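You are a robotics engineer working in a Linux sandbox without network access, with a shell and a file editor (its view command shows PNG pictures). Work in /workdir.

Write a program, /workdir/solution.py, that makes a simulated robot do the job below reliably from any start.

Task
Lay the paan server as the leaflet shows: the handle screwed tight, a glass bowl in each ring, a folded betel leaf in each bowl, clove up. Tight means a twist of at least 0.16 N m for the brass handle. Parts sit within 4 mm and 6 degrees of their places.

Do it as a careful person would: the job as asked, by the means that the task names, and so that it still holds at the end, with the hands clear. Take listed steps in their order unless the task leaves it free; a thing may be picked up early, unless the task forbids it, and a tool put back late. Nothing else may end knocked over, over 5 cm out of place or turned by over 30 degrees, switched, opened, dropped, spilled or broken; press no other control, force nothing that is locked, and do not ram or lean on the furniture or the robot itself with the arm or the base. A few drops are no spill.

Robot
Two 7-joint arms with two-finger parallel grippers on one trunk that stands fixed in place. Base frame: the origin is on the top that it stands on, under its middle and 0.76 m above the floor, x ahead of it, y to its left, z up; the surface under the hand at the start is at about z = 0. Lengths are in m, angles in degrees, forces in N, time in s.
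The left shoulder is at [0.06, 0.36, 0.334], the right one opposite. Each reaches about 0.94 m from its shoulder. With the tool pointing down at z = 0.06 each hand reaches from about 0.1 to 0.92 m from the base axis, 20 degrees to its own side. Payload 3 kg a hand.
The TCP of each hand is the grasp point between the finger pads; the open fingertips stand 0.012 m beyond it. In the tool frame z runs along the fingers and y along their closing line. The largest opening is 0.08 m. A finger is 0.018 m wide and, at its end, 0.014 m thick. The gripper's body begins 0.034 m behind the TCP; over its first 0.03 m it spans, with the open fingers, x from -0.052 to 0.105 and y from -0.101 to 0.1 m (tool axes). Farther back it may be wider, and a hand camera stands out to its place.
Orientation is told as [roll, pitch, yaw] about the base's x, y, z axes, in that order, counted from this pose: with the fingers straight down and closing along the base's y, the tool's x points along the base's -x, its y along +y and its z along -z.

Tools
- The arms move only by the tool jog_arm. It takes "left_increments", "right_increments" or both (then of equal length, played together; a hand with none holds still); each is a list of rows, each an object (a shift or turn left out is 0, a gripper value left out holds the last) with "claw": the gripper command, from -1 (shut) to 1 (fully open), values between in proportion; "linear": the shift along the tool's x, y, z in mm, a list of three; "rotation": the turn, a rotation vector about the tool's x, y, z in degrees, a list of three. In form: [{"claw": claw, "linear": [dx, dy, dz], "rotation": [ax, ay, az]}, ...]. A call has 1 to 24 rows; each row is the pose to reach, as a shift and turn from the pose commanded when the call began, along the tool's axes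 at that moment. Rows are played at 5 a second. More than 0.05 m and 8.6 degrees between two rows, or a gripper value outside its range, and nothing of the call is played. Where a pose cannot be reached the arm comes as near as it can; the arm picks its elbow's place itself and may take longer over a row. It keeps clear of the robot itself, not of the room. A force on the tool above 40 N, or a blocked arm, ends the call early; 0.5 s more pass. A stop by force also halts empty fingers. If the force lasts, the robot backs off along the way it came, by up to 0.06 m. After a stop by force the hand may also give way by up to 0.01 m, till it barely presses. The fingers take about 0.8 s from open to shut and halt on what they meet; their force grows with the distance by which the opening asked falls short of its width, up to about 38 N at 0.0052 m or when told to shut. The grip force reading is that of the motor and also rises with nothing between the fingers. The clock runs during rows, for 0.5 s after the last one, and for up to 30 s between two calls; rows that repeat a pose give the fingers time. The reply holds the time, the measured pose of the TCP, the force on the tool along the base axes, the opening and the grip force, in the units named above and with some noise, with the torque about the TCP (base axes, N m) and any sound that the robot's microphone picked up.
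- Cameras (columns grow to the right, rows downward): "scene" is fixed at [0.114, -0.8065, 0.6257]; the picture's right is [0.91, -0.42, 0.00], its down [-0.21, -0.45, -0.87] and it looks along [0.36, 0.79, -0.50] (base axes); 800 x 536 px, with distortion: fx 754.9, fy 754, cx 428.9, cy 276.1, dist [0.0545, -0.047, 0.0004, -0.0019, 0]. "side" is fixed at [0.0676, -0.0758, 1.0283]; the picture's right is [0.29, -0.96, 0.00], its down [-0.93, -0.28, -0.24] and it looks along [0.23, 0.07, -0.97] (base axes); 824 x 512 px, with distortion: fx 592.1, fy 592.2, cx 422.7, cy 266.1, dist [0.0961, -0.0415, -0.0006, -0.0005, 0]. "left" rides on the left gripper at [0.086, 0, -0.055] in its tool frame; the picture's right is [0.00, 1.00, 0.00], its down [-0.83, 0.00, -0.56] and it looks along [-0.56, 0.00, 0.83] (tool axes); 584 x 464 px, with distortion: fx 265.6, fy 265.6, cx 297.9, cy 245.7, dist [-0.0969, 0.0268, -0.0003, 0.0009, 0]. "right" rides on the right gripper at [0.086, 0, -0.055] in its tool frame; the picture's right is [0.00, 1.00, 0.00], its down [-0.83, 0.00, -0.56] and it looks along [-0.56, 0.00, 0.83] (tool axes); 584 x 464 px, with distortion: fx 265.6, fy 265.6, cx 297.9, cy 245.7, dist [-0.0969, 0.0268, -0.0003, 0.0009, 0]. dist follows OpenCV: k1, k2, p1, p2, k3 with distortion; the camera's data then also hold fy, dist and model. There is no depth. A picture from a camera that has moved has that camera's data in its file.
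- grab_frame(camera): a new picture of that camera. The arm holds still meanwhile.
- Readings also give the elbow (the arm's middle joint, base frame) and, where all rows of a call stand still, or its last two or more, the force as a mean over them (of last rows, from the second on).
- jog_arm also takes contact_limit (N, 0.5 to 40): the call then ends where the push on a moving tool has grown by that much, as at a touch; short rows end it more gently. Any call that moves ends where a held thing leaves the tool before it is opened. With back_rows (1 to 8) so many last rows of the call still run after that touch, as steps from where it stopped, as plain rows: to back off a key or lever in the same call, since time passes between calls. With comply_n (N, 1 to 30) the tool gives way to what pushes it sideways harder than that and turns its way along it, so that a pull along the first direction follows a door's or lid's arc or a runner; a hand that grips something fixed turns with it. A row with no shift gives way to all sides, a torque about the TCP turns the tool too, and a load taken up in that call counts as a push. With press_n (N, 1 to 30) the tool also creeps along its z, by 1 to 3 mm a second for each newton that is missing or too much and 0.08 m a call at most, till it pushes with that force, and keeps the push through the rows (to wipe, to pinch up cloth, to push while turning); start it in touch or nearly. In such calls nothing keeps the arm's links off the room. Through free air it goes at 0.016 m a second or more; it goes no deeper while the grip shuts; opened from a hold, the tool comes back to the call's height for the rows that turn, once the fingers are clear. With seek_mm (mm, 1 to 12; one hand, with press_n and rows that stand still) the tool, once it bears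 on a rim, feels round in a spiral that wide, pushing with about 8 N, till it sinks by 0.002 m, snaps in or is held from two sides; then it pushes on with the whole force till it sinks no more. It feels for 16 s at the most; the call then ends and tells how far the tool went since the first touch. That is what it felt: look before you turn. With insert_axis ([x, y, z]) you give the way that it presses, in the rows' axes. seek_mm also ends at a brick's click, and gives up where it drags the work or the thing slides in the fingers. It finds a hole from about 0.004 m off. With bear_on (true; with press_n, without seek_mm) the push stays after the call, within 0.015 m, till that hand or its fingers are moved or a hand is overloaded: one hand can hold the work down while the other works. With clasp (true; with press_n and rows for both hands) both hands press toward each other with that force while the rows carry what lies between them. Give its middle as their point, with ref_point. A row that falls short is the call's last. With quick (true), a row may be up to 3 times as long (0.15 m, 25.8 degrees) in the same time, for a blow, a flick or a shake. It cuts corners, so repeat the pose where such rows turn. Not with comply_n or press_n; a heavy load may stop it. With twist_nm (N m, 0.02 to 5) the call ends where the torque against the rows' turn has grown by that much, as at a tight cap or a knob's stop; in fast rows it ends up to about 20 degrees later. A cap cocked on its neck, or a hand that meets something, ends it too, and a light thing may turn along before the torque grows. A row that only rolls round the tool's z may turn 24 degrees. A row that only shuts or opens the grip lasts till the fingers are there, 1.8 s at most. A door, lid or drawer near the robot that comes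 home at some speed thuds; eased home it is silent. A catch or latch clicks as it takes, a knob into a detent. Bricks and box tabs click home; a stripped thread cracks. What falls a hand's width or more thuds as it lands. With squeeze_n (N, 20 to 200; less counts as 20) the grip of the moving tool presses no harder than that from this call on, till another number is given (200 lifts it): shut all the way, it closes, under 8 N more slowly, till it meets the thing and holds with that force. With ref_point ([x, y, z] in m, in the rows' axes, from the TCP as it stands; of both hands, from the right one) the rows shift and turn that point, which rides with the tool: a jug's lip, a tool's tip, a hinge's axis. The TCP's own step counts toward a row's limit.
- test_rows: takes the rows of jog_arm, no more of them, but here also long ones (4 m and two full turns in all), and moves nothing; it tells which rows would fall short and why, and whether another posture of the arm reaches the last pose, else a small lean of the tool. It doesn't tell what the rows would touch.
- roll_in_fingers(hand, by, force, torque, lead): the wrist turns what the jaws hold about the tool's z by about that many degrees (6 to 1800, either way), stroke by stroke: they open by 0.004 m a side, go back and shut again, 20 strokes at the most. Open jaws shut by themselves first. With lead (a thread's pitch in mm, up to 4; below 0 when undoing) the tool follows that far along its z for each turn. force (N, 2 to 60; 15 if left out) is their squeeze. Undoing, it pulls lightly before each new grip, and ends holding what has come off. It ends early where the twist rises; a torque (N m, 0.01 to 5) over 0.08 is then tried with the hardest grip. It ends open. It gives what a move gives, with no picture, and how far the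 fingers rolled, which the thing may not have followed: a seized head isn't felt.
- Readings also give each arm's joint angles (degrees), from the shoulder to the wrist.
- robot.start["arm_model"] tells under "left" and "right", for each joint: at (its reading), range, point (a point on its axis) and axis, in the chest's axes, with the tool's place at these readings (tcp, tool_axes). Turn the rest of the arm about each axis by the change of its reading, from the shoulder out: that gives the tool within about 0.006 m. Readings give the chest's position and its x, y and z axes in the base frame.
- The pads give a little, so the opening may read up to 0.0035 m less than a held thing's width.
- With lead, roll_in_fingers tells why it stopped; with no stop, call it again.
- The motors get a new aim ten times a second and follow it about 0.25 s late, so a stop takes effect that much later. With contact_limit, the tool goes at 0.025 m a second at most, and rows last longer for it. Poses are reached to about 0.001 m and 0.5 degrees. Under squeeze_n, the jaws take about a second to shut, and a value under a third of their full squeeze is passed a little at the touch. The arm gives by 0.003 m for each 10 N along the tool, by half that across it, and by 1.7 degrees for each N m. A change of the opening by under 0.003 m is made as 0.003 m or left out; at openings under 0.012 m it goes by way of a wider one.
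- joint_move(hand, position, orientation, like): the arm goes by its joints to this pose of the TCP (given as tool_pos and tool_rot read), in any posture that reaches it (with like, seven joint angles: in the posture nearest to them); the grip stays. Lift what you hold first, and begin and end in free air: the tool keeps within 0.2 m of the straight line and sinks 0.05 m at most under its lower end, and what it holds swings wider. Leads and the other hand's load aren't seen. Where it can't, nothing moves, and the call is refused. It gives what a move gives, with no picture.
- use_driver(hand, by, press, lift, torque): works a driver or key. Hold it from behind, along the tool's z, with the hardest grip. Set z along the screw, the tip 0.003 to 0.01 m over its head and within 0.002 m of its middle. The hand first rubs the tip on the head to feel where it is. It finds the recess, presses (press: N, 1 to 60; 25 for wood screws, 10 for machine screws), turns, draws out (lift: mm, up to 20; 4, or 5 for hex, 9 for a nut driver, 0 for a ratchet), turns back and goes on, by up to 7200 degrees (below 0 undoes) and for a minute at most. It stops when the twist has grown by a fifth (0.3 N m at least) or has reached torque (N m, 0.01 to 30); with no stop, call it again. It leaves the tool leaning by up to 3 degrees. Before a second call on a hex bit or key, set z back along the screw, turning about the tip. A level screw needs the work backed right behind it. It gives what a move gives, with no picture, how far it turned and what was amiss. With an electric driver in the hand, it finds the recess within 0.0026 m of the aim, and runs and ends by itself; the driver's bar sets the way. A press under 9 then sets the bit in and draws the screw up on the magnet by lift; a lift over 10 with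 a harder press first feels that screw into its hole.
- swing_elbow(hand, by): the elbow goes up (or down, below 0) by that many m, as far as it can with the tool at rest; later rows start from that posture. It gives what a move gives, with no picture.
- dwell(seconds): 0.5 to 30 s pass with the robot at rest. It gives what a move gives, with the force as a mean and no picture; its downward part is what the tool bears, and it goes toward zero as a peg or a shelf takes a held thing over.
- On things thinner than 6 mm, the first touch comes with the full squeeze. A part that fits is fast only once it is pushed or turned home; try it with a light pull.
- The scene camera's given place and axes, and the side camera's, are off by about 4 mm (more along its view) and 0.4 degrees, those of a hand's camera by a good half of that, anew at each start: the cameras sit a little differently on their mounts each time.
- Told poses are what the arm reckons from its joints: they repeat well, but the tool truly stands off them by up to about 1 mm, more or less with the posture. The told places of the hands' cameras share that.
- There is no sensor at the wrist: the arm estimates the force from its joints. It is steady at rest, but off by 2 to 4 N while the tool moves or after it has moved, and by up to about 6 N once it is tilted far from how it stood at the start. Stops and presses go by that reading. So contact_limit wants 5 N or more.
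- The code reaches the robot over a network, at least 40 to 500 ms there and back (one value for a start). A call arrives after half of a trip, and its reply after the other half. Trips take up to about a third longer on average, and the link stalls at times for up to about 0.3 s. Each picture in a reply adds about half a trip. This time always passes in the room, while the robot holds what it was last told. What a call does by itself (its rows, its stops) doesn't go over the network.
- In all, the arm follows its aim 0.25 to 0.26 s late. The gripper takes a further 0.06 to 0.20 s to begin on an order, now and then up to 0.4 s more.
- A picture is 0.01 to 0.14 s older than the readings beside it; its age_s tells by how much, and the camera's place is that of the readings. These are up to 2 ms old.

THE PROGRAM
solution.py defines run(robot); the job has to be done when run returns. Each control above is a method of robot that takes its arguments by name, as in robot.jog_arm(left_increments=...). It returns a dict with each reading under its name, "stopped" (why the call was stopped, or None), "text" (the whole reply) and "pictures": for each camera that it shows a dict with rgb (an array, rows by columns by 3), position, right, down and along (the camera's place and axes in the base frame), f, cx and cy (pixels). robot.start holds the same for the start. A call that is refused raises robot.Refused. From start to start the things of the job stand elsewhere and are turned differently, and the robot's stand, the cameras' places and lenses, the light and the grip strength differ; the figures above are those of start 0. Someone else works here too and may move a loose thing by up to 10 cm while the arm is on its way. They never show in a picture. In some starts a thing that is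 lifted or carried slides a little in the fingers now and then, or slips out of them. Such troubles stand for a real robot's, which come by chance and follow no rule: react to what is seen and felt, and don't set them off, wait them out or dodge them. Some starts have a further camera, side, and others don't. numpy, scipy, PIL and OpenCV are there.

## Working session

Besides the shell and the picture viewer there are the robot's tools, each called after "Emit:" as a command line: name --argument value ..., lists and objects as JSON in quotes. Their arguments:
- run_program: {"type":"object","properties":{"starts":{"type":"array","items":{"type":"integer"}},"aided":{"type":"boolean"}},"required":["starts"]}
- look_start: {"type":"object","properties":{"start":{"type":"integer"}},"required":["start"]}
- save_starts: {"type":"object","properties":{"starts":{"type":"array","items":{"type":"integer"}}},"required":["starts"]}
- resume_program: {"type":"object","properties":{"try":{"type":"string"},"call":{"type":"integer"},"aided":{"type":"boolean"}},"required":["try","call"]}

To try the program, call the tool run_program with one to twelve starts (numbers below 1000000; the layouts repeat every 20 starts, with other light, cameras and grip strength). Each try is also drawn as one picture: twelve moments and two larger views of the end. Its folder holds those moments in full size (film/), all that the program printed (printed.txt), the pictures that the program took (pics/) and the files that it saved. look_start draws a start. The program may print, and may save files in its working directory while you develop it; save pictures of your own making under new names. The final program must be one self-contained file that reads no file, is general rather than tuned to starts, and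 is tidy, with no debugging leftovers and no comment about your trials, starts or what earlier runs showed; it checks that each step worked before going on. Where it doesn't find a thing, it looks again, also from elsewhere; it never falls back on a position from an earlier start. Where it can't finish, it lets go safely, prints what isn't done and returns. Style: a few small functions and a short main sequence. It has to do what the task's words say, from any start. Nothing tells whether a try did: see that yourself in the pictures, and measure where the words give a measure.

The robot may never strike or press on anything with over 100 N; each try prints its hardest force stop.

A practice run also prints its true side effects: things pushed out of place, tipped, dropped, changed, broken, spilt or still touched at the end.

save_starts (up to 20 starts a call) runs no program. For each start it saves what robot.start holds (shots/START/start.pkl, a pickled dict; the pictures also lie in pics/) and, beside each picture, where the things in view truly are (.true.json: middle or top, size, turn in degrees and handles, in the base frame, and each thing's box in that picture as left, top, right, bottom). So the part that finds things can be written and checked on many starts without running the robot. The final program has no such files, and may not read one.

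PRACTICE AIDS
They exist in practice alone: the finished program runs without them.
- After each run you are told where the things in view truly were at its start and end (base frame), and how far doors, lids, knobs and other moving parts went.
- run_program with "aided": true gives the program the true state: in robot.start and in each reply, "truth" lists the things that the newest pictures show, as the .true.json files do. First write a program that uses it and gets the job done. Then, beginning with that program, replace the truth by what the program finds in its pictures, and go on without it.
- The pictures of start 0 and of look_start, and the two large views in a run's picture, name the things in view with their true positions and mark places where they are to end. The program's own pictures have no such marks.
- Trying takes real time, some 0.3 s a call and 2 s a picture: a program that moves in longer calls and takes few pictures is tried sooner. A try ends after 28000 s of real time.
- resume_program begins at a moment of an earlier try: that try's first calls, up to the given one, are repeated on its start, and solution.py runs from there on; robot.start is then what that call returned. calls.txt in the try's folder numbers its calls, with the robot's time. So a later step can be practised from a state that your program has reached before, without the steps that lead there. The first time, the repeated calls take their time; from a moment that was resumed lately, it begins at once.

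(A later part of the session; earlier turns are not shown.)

Emit:
run_program --starts '[80,82,84,88,91,93,96,99]' --aided true

```text
start 80: the program crashed; ended at 926 s after 465 calls; force stops 0; side effects: none; picture: runs/030_start80/film.png
truly, at the start (base frame, m): paan server middle [0.305, 0.005, 0.016], turned -90.0 degrees; glass serving bowl middle [0.237, 0.2, 0.035], turned -90.0 degrees; folded betel leaf middle [0.273, -0.147, 0.02], turned 110.0 degrees; glass serving bowl middle [0.355, 0.2, 0.035], turned -50.0 degrees; folded betel leaf middle [0.344, -0.209, 0.02], turned 120.0 degrees; glass serving bowl middle [0.473, 0.2, 0.035], turned -10.0 degrees; folded betel leaf middle [0.456, -0.121, 0.015], turned 156.0 degrees; brass handle middle [0.47, -0.188, 0.071], turned -90.0 degrees; lid middle [0.6, -0.43, 0.093], turned -102.0 degrees; honey jar middle [0.6, -0.43, 0.048], turned -102.0 degrees; leaflet middle [0.649, -0.016, 0.133], turned -88.0 degrees; lid middle [0.56, -0.6, 0.059], turned -12.0 degrees; steel cup of cardamom pods middle [0.415, -0.385, 0.02], turned -90.0 degrees; steel cup of rock sugar middle [0.47, -0.305, 0.02], turned -90.0 degrees; food box middle [0.56, -0.6, 0.03], turned -12.0 degrees; steel cup of fennel seeds middle [0.38, -0.3, 0.02], turned -90.0 degrees
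truly, at the end (base frame, m): paan server middle [0.305, 0.005, 0.016], turned -90.0 degrees; glass serving bowl middle [0.273, -0.049, 0.043], turned -135.0 degrees; folded betel leaf middle [0.076, 0.056, 0.009], turned -149.0 degrees; glass serving bowl middle [0.368, 0.004, 0.043], turned -64.0 degrees; folded betel leaf middle [0.268, 0.063, 0.033], turned 150.0 degrees; glass serving bowl middle [0.273, 0.06, 0.043], turned 4.0 degrees; folded betel leaf middle [0.365, 0.007, 0.033], turned 151.0 degrees; brass handle middle [0.305, 0.005, 0.082], turned -53.0 degrees; bowl board middle [0.355, 0.2, 0.004], turned -90.0 degrees; napkin middle [0.31, 0.635, 0.002], its own corners [[0.233, 0.703, 0.001], [0.232, 0.697, 0.002], [0.237, 0.698, 0.003], [0.239, 0.7, 0.004]], 27% lying open; leaf board middle [0.355, -0.188, 0.01], turned -90.0 degrees; fresh betel leaf middle [0.399, 0.444, 0.005], its own corners [[0.341, 0.461, 0.004], [0.356, 0.402, 0.006], [0.412, 0.412, 0.005], [0.395, 0.479, 0.004]], 100% lying open; water jug middle [0.64, 0.61, 0.105], turned -125.0 degrees; steel thali middle [0.37, 0.41, 0.012], turned -90.0 degrees; fresh betel leaf middle [0.321, 0.405, 0.005], its own corners [[0.297, 0.348, 0.004], [0.355, 0.354, 0.005], [0.325, 0.47, 0.004], [0.321, 0.47, 0.004]], 100% lying open; fresh betel leaf middle [0.397, 0.366, 0.005], its own corners [[0.359, 0.405, 0.005], [0.345, 0.356, 0.006], [0.402, 0.34, 0.005], [0.416, 0.387, 0.004]], 100% lying open
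Setback: the leaf is not in the fingers
Setback: neither hand can get the leaf to its place
Setback: neither hand can get the leaf to its place
Setback: the leaf is not in the fingers
Setback: neither hand can get the leaf to its place
Setback: neither hand can get the leaf to its place
dev: same setback again

start 82: the program crashed; ended at 928 s after 464 calls; force stops 0; side effects: none; picture: runs/030_start82/film.png
truly, at the start (base frame, m): paan server middle [0.255, 0.005, 0.016], turned -90.0 degrees; glass serving bowl middle [0.187, 0.2, 0.035], turned -90.0 degrees; folded betel leaf middle [0.179, -0.161, 0.02], turned 101.0 degrees; glass serving bowl middle [0.305, 0.2, 0.035], turned -50.0 degrees; folded betel leaf middle [0.335, -0.215, 0.02], turned 84.0 degrees; glass serving bowl middle [0.423, 0.2, 0.035], turned -10.0 degrees; folded betel leaf middle [0.359, -0.153, 0.02], turned -4.0 degrees; brass handle middle [0.42, -0.188, 0.071], turned -90.0 degrees; lid middle [0.55, -0.43, 0.093], turned -102.0 degrees; leaflet middle [0.595, -0.021, 0.133], turned -91.0 degrees; honey jar middle [0.55, -0.43, 0.048], turned -102.0 degrees; lid middle [0.51, -0.6, 0.059], turned -12.0 degrees; food box middle [0.51, -0.6, 0.03], turned -12.0 degrees; steel cup of cardamom pods middle [0.365, -0.385, 0.02], turned -90.0 degrees; steel cup of rock sugar middle [0.42, -0.305, 0.02], turned -90.0 degrees; steel cup of fennel seeds middle [0.33, -0.3, 0.02], turned -90.0 degrees
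truly, at the end (base frame, m): paan server middle [0.255, 0.005, 0.016], turned -90.0 degrees; glass serving bowl middle [0.222, -0.048, 0.043], turned -165.0 degrees; folded betel leaf middle [0.091, -0.107, 0.009], turned 108.0 degrees; glass serving bowl middle [0.319, 0.007, 0.043], turned -69.0 degrees; folded betel leaf middle [0.226, 0.062, 0.033], turned 29.0 degrees; glass serving bowl middle [0.222, 0.061, 0.043], turned -70.0 degrees; folded betel leaf middle [0.324, 0.002, 0.03], turned 35.0 degrees; brass handle middle [0.255, 0.005, 0.082], turned -78.0 degrees; leaf board middle [0.305, -0.188, 0.01], turned -90.0 degrees; steel cup of fennel seeds middle [0.33, -0.3, 0.02], turned -90.0 degrees; lid middle [0.51, -0.6, 0.059], turned -12.0 degrees; side plate middle [0.26, -0.585, 0.01], turned -90.0 degrees; food box middle [0.51, -0.6, 0.03], turned -12.0 degrees; lid middle [0.55, -0.43, 0.093], turned -102.0 degrees; bowl board middle [0.305, 0.2, 0.004], turned -90.0 degrees; steel cup of rock sugar middle [0.42, -0.305, 0.02], turned -90.0 degrees
Setback: the handle does not go onto its stud
Setback: the leaf is not in the fingers
Setback: neither hand can get the leaf to its place
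Setback: neither hand can get the leaf to its place
Setback: the leaf is not in the fingers
Setback: neither hand can get the leaf to its place
Setback: neither hand can get the leaf to its place
dev: same setback again

start 84: the program crashed; ended at 715 s after 516 calls; force stops 0; side effects: none; picture: runs/030_start84/film.png
truly, at the start (base frame, m): paan server middle [0.255, 0.055, 0.016], turned -90.0 degrees; glass serving bowl middle [0.187, 0.25, 0.035], turned -90.0 degrees; folded betel leaf middle [0.161, -0.114, 0.02], turned 122.0 degrees; glass serving bowl middle [0.305, 0.25, 0.035], turned -50.0 degrees; folded betel leaf middle [0.254, -0.109, 0.02], turned -151.0 degrees; glass serving bowl middle [0.423, 0.25, 0.035], turned -10.0 degrees; folded betel leaf middle [0.357, -0.151, 0.02], turned -176.0 degrees; brass handle middle [0.417, -0.132, 0.071], turned -89.0 degrees; lid middle [0.55, -0.38, 0.093], turned -102.0 degrees; leaflet middle [0.6, 0.012, 0.133], turned -90.0 degrees; honey jar middle [0.55, -0.38, 0.048], turned -102.0 degrees; steel cup of rock sugar middle [0.42, -0.255, 0.02], turned -90.0 degrees; steel cup of cardamom pods middle [0.365, -0.335, 0.02], turned -90.0 degrees; steel cup of fennel seeds middle [0.33, -0.25, 0.02], turned -90.0 degrees; lid middle [0.51, -0.55, 0.059], turned -12.0 degrees; glass bowl middle [0.593, 0.29, 0.027], turned -4.0 degrees
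truly, at the end (base frame, m): paan server middle [0.255, 0.055, 0.016], turned -90.0 degrees; glass serving bowl middle [0.186, 0.25, 0.035], turned -95.0 degrees; folded betel leaf middle [0.161, -0.114, 0.02], turned 122.0 degrees; glass serving bowl middle [0.222, 0.002, 0.043], turned -66.0 degrees; folded betel leaf middle [0.254, -0.109, 0.02], turned -151.0 degrees; glass serving bowl middle [0.316, 0.054, 0.043], turned -25.0 degrees; folded betel leaf middle [0.357, -0.151, 0.02], turned -176.0 degrees; brass handle middle [0.255, 0.055, 0.082], turned -53.0 degrees; lid middle [0.51, -0.55, 0.059], turned -12.0 degrees; side plate middle [0.26, -0.535, 0.01], turned -90.0 degrees; napkin middle [0.26, 0.685, 0.002], its own corners [[0.183, 0.753, 0.001], [0.182, 0.747, 0.002], [0.187, 0.748, 0.003], [0.189, 0.75, 0.004]], 27% lying open; water jug middle [0.59, 0.66, 0.105], turned -125.0 degrees; fresh betel leaf middle [0.349, 0.494, 0.005], its own corners [[0.291, 0.511, 0.004], [0.306, 0.452, 0.006], [0.362, 0.462, 0.005], [0.345, 0.529, 0.004]], 100% lying open; food box middle [0.51, -0.55, 0.03], turned -12.0 degrees; steel thali middle [0.32, 0.46, 0.012], turned -90.0 degrees; fresh betel leaf middle [0.271, 0.455, 0.005], its own corners [[0.247, 0.398, 0.004], [0.305, 0.404, 0.005], [0.274, 0.52, 0.004], [0.271, 0.52, 0.004]], 100% lying open
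Setback: the server has moved
Setback: the server has moved
Setback: neither hand can get the bowl to its place
Setback: neither hand can get the bowl to its place
Setback: neither hand can get the bowl to its place
Setback: the right hand did not get there (out of reach)
Setback: neither hand can get the bowl to its place
dev: same setback again

start 88: the program crashed; ended at 1094 s after 555 calls; force stops 0; side effects: none; picture: runs/030_start88/film.png
truly, at the start (base frame, m): paan server middle [0.305, -0.045, 0.016], turned -90.0 degrees; glass serving bowl middle [0.237, 0.15, 0.035], turned -90.0 degrees; folded betel leaf middle [0.25, -0.269, 0.02], turned -75.0 degrees; glass serving bowl middle [0.355, 0.149, 0.035], turned -50.0 degrees; folded betel leaf middle [0.269, -0.201, 0.02], turned 153.0 degrees; glass serving bowl middle [0.473, 0.148, 0.035], turned -10.0 degrees; folded betel leaf middle [0.403, -0.27, 0.02], turned -7.0 degrees; brass handle middle [0.47, -0.238, 0.071], turned -90.0 degrees; leaflet middle [0.643, -0.08, 0.133], turned -90.0 degrees; lid middle [0.6, -0.48, 0.093], turned -102.0 degrees; steel cup of cardamom pods middle [0.415, -0.435, 0.02], turned -90.0 degrees; honey jar middle [0.6, -0.48, 0.048], turned -102.0 degrees; lid middle [0.56, -0.65, 0.059], turned -12.0 degrees; glass bowl middle [0.647, 0.205, 0.027], turned 1.0 degrees; folded betel leaf piece middle [0.643, 0.205, 0.011], its own corners [[0.636, 0.192, 0.011], [0.635, 0.193, 0.014], [0.655, 0.218, 0.017], [0.658, 0.217, 0.016]], 51% lying open; steel cup of rock sugar middle [0.47, -0.355, 0.02], turned -90.0 degrees
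truly, at the end (base frame, m): paan server middle [0.305, -0.045, 0.016], turned -90.0 degrees; glass serving bowl middle [0.271, -0.099, 0.043], turned -119.0 degrees; folded betel leaf middle [0.265, -0.096, 0.03], turned -166.0 degrees; glass serving bowl middle [0.369, -0.046, 0.043], turned -69.0 degrees; folded betel leaf middle [0.269, 0.012, 0.033], turned 150.0 degrees; glass serving bowl middle [0.272, 0.009, 0.043], turned 4.0 degrees; folded betel leaf middle [0.373, -0.043, 0.033], turned 30.0 degrees; brass handle middle [0.305, -0.045, 0.082], turned -49.0 degrees; leaf board middle [0.355, -0.238, 0.01], turned -90.0 degrees; bowl board middle [0.355, 0.149, 0.004], turned -90.0 degrees; steel cup of fennel seeds middle [0.38, -0.35, 0.02], turned -90.0 degrees; side plate middle [0.31, -0.635, 0.01], turned -90.0 degrees; steel cup of rock sugar middle [0.47, -0.355, 0.02], turned -90.0 degrees; lid middle [0.56, -0.65, 0.059], turned -12.0 degrees; leaflet middle [0.643, -0.08, 0.133], turned -90.0 degrees; lid middle [0.6, -0.48, 0.093], turned -102.0 degrees
Setback: the leaf is not in the fingers
Setback: the leaf is not where it was expected
Setback: the leaf is not in the fingers
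Setback: neither hand can get the leaf to its place
Setback: neither hand can get the leaf to its place
Setback: neither hand can get the leaf to its place
Setback: neither hand can get the leaf to its place
dev: same setback again

start 91: the program crashed; ended at 1023 s after 553 calls; force stops 0; side effects: none; picture: runs/030_start91/film.png
truly, at the start (base frame, m): paan server middle [0.305, 0.155, 0.016], turned -90.0 degrees; glass serving bowl middle [0.237, 0.35, 0.035], turned -90.0 degrees; folded betel leaf middle [0.258, -0.072, 0.02], turned 39.0 degrees; glass serving bowl middle [0.355, 0.35, 0.035], turned -50.0 degrees; folded betel leaf middle [0.321, -0.002, 0.02], turned 97.0 degrees; glass serving bowl middle [0.473, 0.35, 0.035], turned -10.0 degrees; folded betel leaf middle [0.37, -0.07, 0.02], turned 18.0 degrees; brass handle middle [0.47, -0.038, 0.071], turned -90.0 degrees; lid middle [0.6, -0.28, 0.093], turned -102.0 degrees; glass bowl middle [0.644, 0.399, 0.027], turned 4.0 degrees; folded betel leaf piece middle [0.639, 0.398, 0.011], its own corners [[0.633, 0.385, 0.011], [0.632, 0.386, 0.014], [0.651, 0.411, 0.017], [0.654, 0.411, 0.016]], 52% lying open; rolled betel leaf piece middle [0.636, 0.416, 0.011], its own corners [[0.625, 0.407, 0.007], [0.623, 0.408, 0.009], [0.645, 0.429, 0.016], [0.648, 0.427, 0.013]], 37% lying open; pale betel leaf piece middle [0.652, 0.388, 0.005], its own corners [[0.647, 0.382, 0.005], [0.646, 0.385, 0.005], [0.656, 0.395, 0.005], [0.659, 0.393, 0.006]], 100% lying open; dark betel leaf piece middle [0.647, 0.4, 0.006], its own corners [[0.639, 0.381, 0.006], [0.627, 0.392, 0.006], [0.649, 0.417, 0.006], [0.665, 0.398, 0.007]], 100% lying open; pointed betel leaf piece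 middle [0.652, 0.413, 0.009], its own corners [[0.642, 0.393, 0.005], [0.627, 0.407, 0.006], [0.67, 0.419, 0.017], [0.671, 0.417, 0.017]], 100% lying open; leaflet middle [0.648, 0.115, 0.133], turned -91.0 degrees
truly, at the end (base frame, m): paan server middle [0.305, 0.155, 0.016], turned -90.0 degrees; glass serving bowl middle [0.274, 0.099, 0.043], turned -104.0 degrees; folded betel leaf middle [0.27, 0.098, 0.03], turned -154.0 degrees; glass serving bowl middle [0.37, 0.155, 0.043], turned -52.0 degrees; folded betel leaf middle [0.269, 0.211, 0.033], turned 151.0 degrees; glass serving bowl middle [0.274, 0.21, 0.043], turned 120.0 degrees; folded betel leaf middle [0.374, 0.156, 0.033], turned 31.0 degrees; brass handle middle [0.305, 0.155, 0.082], turned -56.0 degrees; leaf board middle [0.355, -0.038, 0.01], turned -90.0 degrees; bowl board middle [0.355, 0.35, 0.004], turned -90.0 degrees; steel cup of fennel seeds middle [0.38, -0.15, 0.02], turned -90.0 degrees; steel cup of rock sugar middle [0.47, -0.155, 0.02], turned -90.0 degrees; fresh betel leaf middle [0.399, 0.594, 0.005], its own corners [[0.341, 0.611, 0.004], [0.356, 0.552, 0.006], [0.412, 0.562, 0.005], [0.395, 0.629, 0.004]], 100% lying open; steel thali middle [0.37, 0.56, 0.012], turned -90.0 degrees; fresh betel leaf middle [0.321, 0.555, 0.005], its own corners [[0.297, 0.498, 0.004], [0.355, 0.504, 0.005], [0.324, 0.62, 0.004], [0.321, 0.62, 0.004]], 100% lying open; fresh betel leaf middle [0.397, 0.516, 0.005], its own corners [[0.359, 0.555, 0.005], [0.345, 0.506, 0.006], [0.402, 0.49, 0.005], [0.416, 0.537, 0.004]], 100% lying open
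Setback: the leaf is not in the fingers
Setback: the leaf is not in the fingers
Setback: neither hand can get the leaf to its place
Setback: neither hand can get the leaf to its place
Setback: neither hand can get the leaf to its place
Setback: neither hand can get the leaf to its place
dev: same setback again

start 93: the program crashed; ended at 934 s after 449 calls; force stops 0; side effects: none; picture: runs/030_start93/film.png
truly, at the start (base frame, m): paan server middle [0.255, 0.005, 0.016], turned -90.0 degrees; glass serving bowl middle [0.187, 0.2, 0.035], turned -90.0 degrees; folded betel leaf middle [0.141, -0.244, 0.018], turned 49.0 degrees; glass serving bowl middle [0.305, 0.2, 0.035], turned -50.0 degrees; folded betel leaf middle [0.433, -0.048, 0.012], turned 155.0 degrees; glass serving bowl middle [0.423, 0.2, 0.035], turned -10.0 degrees; folded betel leaf middle [0.329, -0.189, 0.02], turned 29.0 degrees; brass handle middle [0.405, -0.185, 0.071], turned -90.0 degrees; lid middle [0.55, -0.43, 0.093], turned -102.0 degrees; steel cup of rock sugar middle [0.42, -0.305, 0.02], turned -90.0 degrees; leaflet middle [0.603, -0.031, 0.133], turned -90.0 degrees; steel cup of cardamom pods middle [0.365, -0.385, 0.02], turned -90.0 degrees; steel cup of fennel seeds middle [0.33, -0.3, 0.02], turned -90.0 degrees; honey jar middle [0.55, -0.43, 0.048], turned -102.0 degrees; leaf board middle [0.29, -0.185, 0.01], turned -90.0 degrees; lid middle [0.51, -0.6, 0.059], turned -12.0 degrees
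truly, at the end (base frame, m): paan server middle [0.255, 0.005, 0.016], turned -90.0 degrees; glass serving bowl middle [0.222, -0.051, 0.043], turned -167.0 degrees; folded betel leaf middle [0.103, -0.072, 0.013], turned -117.0 degrees; glass serving bowl middle [0.319, 0.003, 0.043], turned -64.0 degrees; folded betel leaf middle [0.228, -0.049, 0.033], turned 31.0 degrees; glass serving bowl middle [0.223, 0.061, 0.043], turned -71.0 degrees; folded betel leaf middle [0.226, 0.063, 0.033], turned 30.0 degrees; brass handle middle [0.255, 0.005, 0.082], turned -60.0 degrees; leaf board middle [0.29, -0.185, 0.01], turned -90.0 degrees; lid middle [0.51, -0.6, 0.059], turned -12.0 degrees; steel cup of fennel seeds middle [0.33, -0.3, 0.02], turned -90.0 degrees; side plate middle [0.26, -0.585, 0.01], turned -90.0 degrees; food box middle [0.51, -0.6, 0.03], turned -12.0 degrees; bowl board middle [0.305, 0.2, 0.004], turned -90.0 degrees; lid middle [0.55, -0.43, 0.093], turned -102.0 degrees; steel cup of rock sugar middle [0.42, -0.305, 0.02], turned -90.0 degrees
Setback: the leaf is not in the fingers
Setback: neither hand can get the leaf to its place
Setback: neither hand can get the leaf to its place
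Setback: the leaf is not in the fingers
Setback: neither hand can get the leaf to its place
Setback: neither hand can get the leaf to its place
dev: same setback again

start 96: the program crashed; ended at 1058 s after 500 calls; force stops 4, the hardest at 40 N; side effects: none; picture: runs/030_start96/film.png
truly, at the start (base frame, m): paan server middle [0.316, 0.147, 0.016], turned -89.0 degrees; glass serving bowl middle [0.237, 0.35, 0.035], turned -90.0 degrees; folded betel leaf middle [0.246, -0.078, 0.02], turned 109.0 degrees; glass serving bowl middle [0.355, 0.35, 0.035], turned -50.0 degrees; folded betel leaf middle [0.319, -0.033, 0.02], turned -18.0 degrees; glass serving bowl middle [0.473, 0.35, 0.035], turned -10.0 degrees; folded betel leaf middle [0.394, -0.042, 0.02], turned 29.0 degrees; brass handle middle [0.47, -0.038, 0.071], turned -90.0 degrees; lid middle [0.6, -0.28, 0.093], turned -102.0 degrees; honey jar middle [0.6, -0.28, 0.048], turned -102.0 degrees; leaflet middle [0.651, 0.107, 0.133], turned -90.0 degrees; steel cup of rock sugar middle [0.47, -0.155, 0.02], turned -90.0 degrees; lid middle [0.56, -0.45, 0.059], turned -12.0 degrees; bowl board middle [0.355, 0.35, 0.004], turned -90.0 degrees; glass bowl middle [0.676, 0.4, 0.027], turned -4.0 degrees; folded betel leaf piece middle [0.671, 0.401, 0.011], its own corners [[0.663, 0.388, 0.011], [0.663, 0.389, 0.014], [0.684, 0.412, 0.017], [0.688, 0.411, 0.016]], 51% lying open
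truly, at the end (base frame, m): paan server middle [0.316, 0.147, 0.016], turned -89.0 degrees; glass serving bowl middle [0.283, 0.092, 0.043], turned -180.0 degrees; folded betel leaf middle [0.226, 0.164, 0.028], turned -161.0 degrees; glass serving bowl middle [0.378, 0.148, 0.043], turned -65.0 degrees; folded betel leaf middle [0.287, 0.204, 0.033], turned 30.0 degrees; glass serving bowl middle [0.283, 0.201, 0.043], turned -40.0 degrees; folded betel leaf middle [0.508, 0.136, 0.009], turned -128.0 degrees; brass handle middle [0.316, 0.147, 0.082], turned -68.0 degrees; bowl board middle [0.355, 0.35, 0.004], turned -90.0 degrees; leaf board middle [0.355, -0.038, 0.01], turned -90.0 degrees; steel cup of fennel seeds middle [0.38, -0.15, 0.02], turned -90.0 degrees; steel thali middle [0.37, 0.56, 0.012], turned -90.0 degrees; fresh betel leaf middle [0.321, 0.555, 0.005], its own corners [[0.297, 0.498, 0.004], [0.355, 0.504, 0.005], [0.324, 0.62, 0.004], [0.321, 0.62, 0.004]], 100% lying open; fresh betel leaf middle [0.397, 0.516, 0.005], its own corners [[0.359, 0.555, 0.005], [0.345, 0.506, 0.006], [0.402, 0.49, 0.005], [0.416, 0.537, 0.004]], 100% lying open; steel cup of rock sugar middle [0.47, -0.155, 0.02], turned -90.0 degrees; leaflet middle [0.651, 0.107, 0.133], turned -90.0 degrees
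Setback: the leaf is not in the fingers
Setback: the fingers met something beside the leaf
Setback: the fingers met something beside the leaf
Setback: the leaf is not in the fingers
Setback: neither hand can get the leaf to its place
Setback: neither hand can get the leaf to its place
Setback: the fingers met something beside the leaf
Setback: the fingers met something beside the leaf
dev: same setback again

start 99: the program crashed; ended at 971 s after 463 calls; force stops 0; side effects: none; picture: runs/030_start99/film.png
truly, at the start (base frame, m): paan server middle [0.305, 0.105, 0.016], turned -90.0 degrees; glass serving bowl middle [0.237, 0.3, 0.035], turned -90.0 degrees; folded betel leaf middle [0.207, -0.123, 0.02], turned -171.0 degrees; glass serving bowl middle [0.355, 0.3, 0.035], turned -50.0 degrees; folded betel leaf middle [0.312, -0.053, 0.02], turned -160.0 degrees; glass serving bowl middle [0.485, 0.264, 0.035], turned 92.0 degrees; folded betel leaf middle [0.405, -0.067, 0.02], turned 177.0 degrees; brass handle middle [0.466, -0.08, 0.071], turned -89.0 degrees; lid middle [0.6, -0.33, 0.093], turned -102.0 degrees; leaflet middle [0.643, 0.07, 0.133], turned -90.0 degrees; honey jar middle [0.6, -0.33, 0.048], turned -102.0 degrees; steel cup of rock sugar middle [0.47, -0.205, 0.02], turned -90.0 degrees; lid middle [0.56, -0.5, 0.059], turned -12.0 degrees; steel cup of cardamom pods middle [0.415, -0.285, 0.02], turned -90.0 degrees; glass bowl middle [0.684, 0.347, 0.027], turned -3.0 degrees; folded betel leaf piece middle [0.679, 0.347, 0.011], its own corners [[0.671, 0.335, 0.011], [0.67, 0.336, 0.014], [0.692, 0.359, 0.017], [0.695, 0.358, 0.016]], 52% lying open
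truly, at the end (base frame, m): paan server middle [0.305, 0.105, 0.016], turned -90.0 degrees; glass serving bowl middle [0.274, 0.05, 0.043], turned -165.0 degrees; folded betel leaf middle [0.138, 0.031, 0.009], turned -165.0 degrees; glass serving bowl middle [0.368, 0.103, 0.043], turned -64.0 degrees; folded betel leaf middle [0.273, 0.156, 0.033], turned -90.0 degrees; glass serving bowl middle [0.273, 0.16, 0.043], turned 105.0 degrees; folded betel leaf middle [0.369, 0.1, 0.033], turned -93.0 degrees; brass handle middle [0.305, 0.105, 0.082], turned -60.0 degrees; leaf board middle [0.35, -0.082, 0.01], turned -90.0 degrees; fresh betel leaf middle [0.399, 0.544, 0.005], its own corners [[0.341, 0.561, 0.004], [0.356, 0.502, 0.006], [0.412, 0.512, 0.005], [0.395, 0.579, 0.004]], 100% lying open; bowl board middle [0.355, 0.3, 0.004], turned -90.0 degrees; steel cup of fennel seeds middle [0.38, -0.2, 0.02], turned -90.0 degrees; steel thali middle [0.37, 0.51, 0.012], turned -90.0 degrees; fresh betel leaf middle [0.321, 0.505, 0.005], its own corners [[0.297, 0.448, 0.004], [0.355, 0.454, 0.005], [0.324, 0.57, 0.004], [0.321, 0.57, 0.004]], 100% lying open; napkin middle [0.31, 0.735, 0.002], its own corners [[0.233, 0.803, 0.001], [0.232, 0.797, 0.002], [0.237, 0.798, 0.003], [0.239, 0.8, 0.004]], 27% lying open; fresh betel leaf middle [0.397, 0.466, 0.005], its own corners [[0.359, 0.505, 0.005], [0.345, 0.456, 0.006], [0.402, 0.44, 0.005], [0.416, 0.487, 0.004]], 100% lying open
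Setback: the leaf is not in the fingers
Setback: neither hand can get the leaf to its place
Setback: neither hand can get the leaf to its place
Setback: the leaf is not in the fingers
Setback: neither hand can get the leaf to its place
Setback: neither hand can get the leaf to its place
dev: same setback again
```

```bash
cd /workdir && cat build.sh && wc -l src/*.py && cat src/a_geo.py src/a_shape.py
```

```text
cd /workdir/src; cat a_geo.py a_shape.py b_view.py b_see.py c_arm.py d_plan.py e_job.py "$@" > ../solution.py; python3 -m py_compile ../solution.py; wc -l ../solution.py
  146 src/a_geo.py
   96 src/a_shape.py
  268 src/b_see.py
   87 src/b_view.py
  161 src/c_arm.py
   47 src/collect.py
    2 src/d_bowl.py
    2 src/d_handle.py
    1 src/d_leaf.py
    1 src/d_none.py
  158 src/d_plan.py
   89 src/dev.py
  383 src/e_job.py
    3 src/res.py
   22 src/throw.py
   58 src/x1.py
   24 src/x2.py
   19 src/x3.py
    8 src/x4.py
 1575 total
"""Lay the paan server: screw on the handle, seat three bowls, put a leaf in each.

Lengths are in m and angles in degrees. A pose is a 4 x 4 matrix in the base frame;
a part's own frame has its origin under its middle and z along its upright axis.
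"""
import contextlib
import copy
import heapq
import itertools
from collections import namedtuple

import cv2
import numpy as np
from scipy import ndimage, signal
from scipy.optimize import least_squares
from scipy.spatial.transform import Rotation

# Sizes of the things.
BOARD_TOP = 0.008
PLATE_RADIUS, PLATE_TOP = 0.112, 0.016
RING_SPREAD, RING_RADIUS, RING_FOOT, RING_TOP = 0.063, 0.0426, 0.018, 0.0323
THREAD_TOP, HANDLE_SEAT, THREAD_PITCH_MM = 0.024, 0.019, 1.25
HANDLE_LENGTH, KNOB_MIDDLE = 0.125, 0.112
RIM_RADIUS, RIM_HEIGHT, BOWL_SLANT, BOWL_FLOOR = 0.0462, 0.053, 12.5, 0.006
CUP_RADIUS, CUP_HEIGHT = 0.035, 0.04
LEAF_WAIST, LEAF_TOP, CLOVE_HEAD = 0.0115, 0.019, 0.0225
LEVELS = (0, BOARD_TOP, PLATE_TOP + BOWL_FLOOR)  # what a leaf may lie on

# The hand: its axes when it points down, and its camera in the tool frame.
DOWN = np.diag([-1.0, 1.0, -1.0])
SHUT = 0.0015  # no part is thinner
CAMERA_AT = np.array([0.086, 0.0, -0.055])
CAMERA_ALONG = np.array([-0.563, 0.0, 0.826])


class Setback(Exception):
    """A step did not work; the scene has to be looked at again."""


class NoGrip(Setback):
    """A part can't be taken as it lies."""


def succeeds(action, *arguments):
    try:
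        action(*arguments)
    except Setback as setback:
        print("Setback:", setback)
        return False
    return True


# ---------------------------------------------------------------- geometry

def turn(yaw=0.0, pitch=0.0, roll=0.0):
    return Rotation.from_euler("xyz", [roll, pitch, yaw], degrees=True).as_matrix()


def frame(place=(0, 0, 0), axes=np.eye(3)):
    pose = np.eye(4)
    pose[:3, :3], pose[:3, 3] = axes, place
    return pose


def tool(place, yaw=0.0, pitch=0.0, roll=0.0):
    return frame(place, turn(yaw, pitch, roll) @ DOWN)


def nudge(values):
    """The small motion given by a shift in mm and a rotation vector."""
    values = np.asarray(values, float)
    return frame(values[:3] / 1000, cv2.Rodrigues(np.radians(values[3:]))[0])


def inverse(pose):
    return np.linalg.inv(pose)


def carried(pose, points):
    return np.asarray(points) @ pose[:3, :3].T + pose[:3, 3]


def raised(pose, by):
    return frame(pose[:3, 3] + [0, 0, by], pose[:3, :3])


def at_least(pose, height):
    return raised(pose, max(0.0, height - pose[2, 3]))


def backed(pose, height):
    """A tool pose drawn back along its fingers, but not too flatly, till it is that high."""
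    slant = -pose[:2, 2] / max(-pose[2, 2], 2 * np.linalg.norm(pose[:2, 2]))
    return frame(np.r_[slant, 1] * max(0.0, height - pose[2, 3])) @ pose


def wrap(angle, period=360):
    return (angle + period / 2) % period - period / 2


def bearing(vector):
    return np.degrees(np.arctan2(vector[1], vector[0]))


def tilt(pose):
    return np.degrees(np.arccos(np.clip(pose[2, 2], -1, 1)))


def apart(a, b):
    """The level distance between two poses."""
    return np.linalg.norm(a[:2, 3] - b[:2, 3])


def gap(a, b):
    """The distance and the angle between two poses."""
    cosine = (np.trace(a[:3, :3].T @ b[:3, :3]) - 1) / 2
    return np.linalg.norm(a[:3, 3] - b[:3, 3]), np.degrees(np.arccos(np.clip(cosine, -1, 1)))


def close(a, b, distance, angle):
    return bool(np.all(np.array(gap(a, b)) <= [distance, angle]))


def circle(radius, height=0.0, count=24):
    angles = np.arange(count) * 2 * np.pi / count
    return np.c_[radius * np.cos(angles), radius * np.sin(angles), np.full(count, height)]


def block(xs, ys, zs, step=0.012):
    """Points over the faces of a box."""
    sides = [np.linspace(a, b, int(abs(b - a) / step) + 2) for a, b in (xs, ys, zs)]
    points = np.array(list(itertools.product(*sides)))
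    ends = np.array([xs, ys, zs]).T
    return points[(np.isclose(points, ends[0]) | np.isclose(points, ends[1])).any(1)]


def ring_seats(server):
    """The three places of the bowls, with x pointing away from the handle."""
    seat = frame([RING_SPREAD, 0, PLATE_TOP])
    return [server @ frame(axes=turn(yaw)) @ seat for yaw in (0, 120, 240)]


def aimed(point, distance, yaw, pitch):
    """The tool pose whose camera looks at a point from that far away."""
    axes = turn(yaw, pitch) @ DOWN
    return frame(point - axes @ (CAMERA_AT + distance * CAMERA_ALONG), axes)


# ---------------------------------------------------------------- shapes

Shape = namedtuple("Shape", "colour pieces")  # convex pieces, each given by points on it


def lathe(*profile, count=32):
    return np.vstack([circle(radius, height, count) for radius, height in profile])


def pillow(*levels):
    """A stack of rounded triangles, each by its height, its corners' reach and their rounding."""
    ways = circle(1, 0, 36) @ turn(5)
    corners = circle(1, 0, 3)[np.argmax(ways @ circle(1, 0, 3).T, 1)]
    return np.vstack([corners * (reach - rounding) + ways * rounding + [0, 0, height]
                      for height, reach, rounding in levels])


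def finger(opening):
    """The corners of a finger's convex pieces, in the tool frame."""
    sections = [(0.012, 0.009, 0, 0.014), (-0.009, 0.010, 0, 0.017), (-0.034, 0.012, 0.002, 0.031)]
    corners = [[(x, opening / 2 + y, z) for x in (-half, half) for y in (inner, outer)]
               for z, half, inner, outer in sections]
    return [np.array(a + b) for a, b in zip(corners, corners[1:])]


RING = lathe((RING_RADIUS, RING_FOOT - PLATE_TOP), (RING_RADIUS, RING_TOP - PLATE_TOP), count=48)
SERVER = Shape("brass", [carried(seat, RING) for seat in ring_seats(np.eye(4))])
HANDLE = Shape("brass", [
    lathe((0.0116, 0), (0.0117, 0.0165), (0.005, 0.022)),
    lathe((0.005, 0.022), (0.0036, 0.097)),
    lathe((0.0036, 0.097), (0.0135, 0.1022), (0.0136, 0.1215), (0.006, HANDLE_LENGTH))])
BOWL = Shape("shade", [circle(RIM_RADIUS, RIM_HEIGHT, 120)])
LEAF = Shape("green", [pillow(
    (0.0037, 0.0172, 0.0049), (0.0052, 0.0219, 0.0067), (0.0087, 0.025, 0.0074),
    (0.0121, 0.0253, 0.0083), (0.0153, 0.0246, 0.0075), (0.0183, 0.02, 0.0046)) @ turn(1.6)])
HAND = np.vstack([block((-0.02, 0.02), (-0.101, 0.101), (-0.11, -0.034)),
                  block((-0.052, 0.106), (-0.016, 0.016), (-0.09, -0.046)),
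                  lathe(*[(0.05, -back) for back in np.arange(0.11, 0.28, 0.04)], count=12)])
WRIST = lathe((0.03, -0.055), (0.055, -0.03), (0.062, 0), (0.045, 0.045), count=12)


def finger_points(opening):
    """Points along the edges of both fingers, in the tool frame."""
    one = np.vstack([np.linspace(piece[:4], piece[4:], 4).reshape(-1, 3) for piece in finger(opening)])
    return np.r_[one, one * [1, -1, 1]]


def clove_grip(yaw, lean):
    """A pinch on the clove's head. Fingers that lean take it near their corner, which keeps them off the leaf."""
    sine, cosine = np.sin(np.radians(lean)), np.cos(np.radians(lean))
    aside = np.sign(lean) * 0.009 - (0.0044 - 0.0033 * cosine) / sine if lean else 0.0
    grip = tool([0, 0, CLOVE_HEAD], yaw, lean) @ frame([aside, 0, -0.0087])
    back = 0.47 * lean * (abs(lean) > 30)  # a bowl has no room for all of a steep lean; the leaf settles by itself
    settle = frame([0, 0, 0.0003 * abs(back)], turn(yaw, -back) @ turn(-yaw))
    return Grip(grip, abs(lean) / 10, settle)


def side_grip(yaw, lean, roll, back):
    """A light hold on a leaf's corner and the side across from it. The leaf is let go tilted back by so much."""
    settle = frame([0, 0, LEAF_WAIST + 0.0003 * back], turn(yaw, -back * np.sign(lean)) @ turn(-yaw))
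    return Grip(tool([0.004, 0, LEAF_WAIST], yaw, lean, roll) @ frame([0, 0, -0.008]),
                abs(lean) / 30 + abs(roll) / 10 + back / 15, settle @ frame([0, 0, -LEAF_WAIST]))


# How each kind of part is handled.
#   grips: tool poses in the part's frame, each with a cost and with the part's pose, from its place, when let go
#   turns: yaws that leave it looking the same; openings: to go round it, to hold it and to let it go
#   lift: its height over its place for a last look
#   play: how far it may move in the fingers, in mm along and degrees about the tool's axes, if at all
#   posts: upright cylinders about points of its axis that enclose it (height, radius, half length)
Grip = namedtuple("Grip", "pose cost settle", defaults=(0.0, np.eye(4)))
Kind = namedtuple("Kind", "name shape grips turns openings lift play posts")
HANDLES = Kind("handle", HANDLE,
               [Grip(tool([0, 0, KNOB_MIDDLE], 0, lean) @ frame([0, 0, -abs(lean) / 15000]), abs(lean) / 10)
                for lean in range(-99, 100, 11)],
               range(0, 360, 10), (0.04, 0.0, 0.045), 0.025, (2, 0.7, 6, 1, 4, 1),
               [(0.008, 0.012, 0.008), (0.112, 0.014, 0.013)] + [(h / 100, 0.006, 0.006) for h in range(2, 10)])
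BOWLS = Kind("bowl", BOWL,
             [Grip(tool([0, -0.0435 * side, 0.043], 0, 0, BOWL_SLANT * side)) for side in (1, -1)],
             range(0, 360, 15), (0.03, 0.0, 0.024), 0.035, (0.7, 0.4, 6, 1, 1.3, 0.7),
             [(0.008, 0.037, 0.008), (0.026, 0.044, 0.01), (0.045, 0.048, 0.009)])
LEAVES = Kind("leaf", LEAF,
              [clove_grip(yaw, lean) for yaw in range(0, 120, 10) for lean in range(-66, 67, 11)],
              (0, 120, 240), (0.013, 0.00485, 0.013), 0.058, None, [(0.012, 0.025, 0.012)])
AWKWARD_LEAVES = LEAVES._replace(
    grips=[side_grip(yaw, lean, roll, back) for yaw in (90, -90) for lean in range(-150, 151, 10)
           for roll in range(-18, 19, 6) for back in (0, 30, 55, 72) if back <= abs(lean) <= back + 70],
    openings=(0.049, 0.0375, 0.049), lift=0.03)
LEAF_PLACE = frame([0, 0, BOWL_FLOOR], turn(30))  # from a ring's seat, turned as in the leaflet
OVERTURNED = frame([0, 0, 2 * LEAF_WAIST], turn(roll=180))
OVER_ALL = 0.18  # a height at which the empty hand clears the handle
SURVEY_HEIGHT = 0.33  # one at which it clears the leaflet too
LIFT = 0.03  # how far a part is raised before it is carried
HOVER = 0.047  # the hand's height over a grip for a last look
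```

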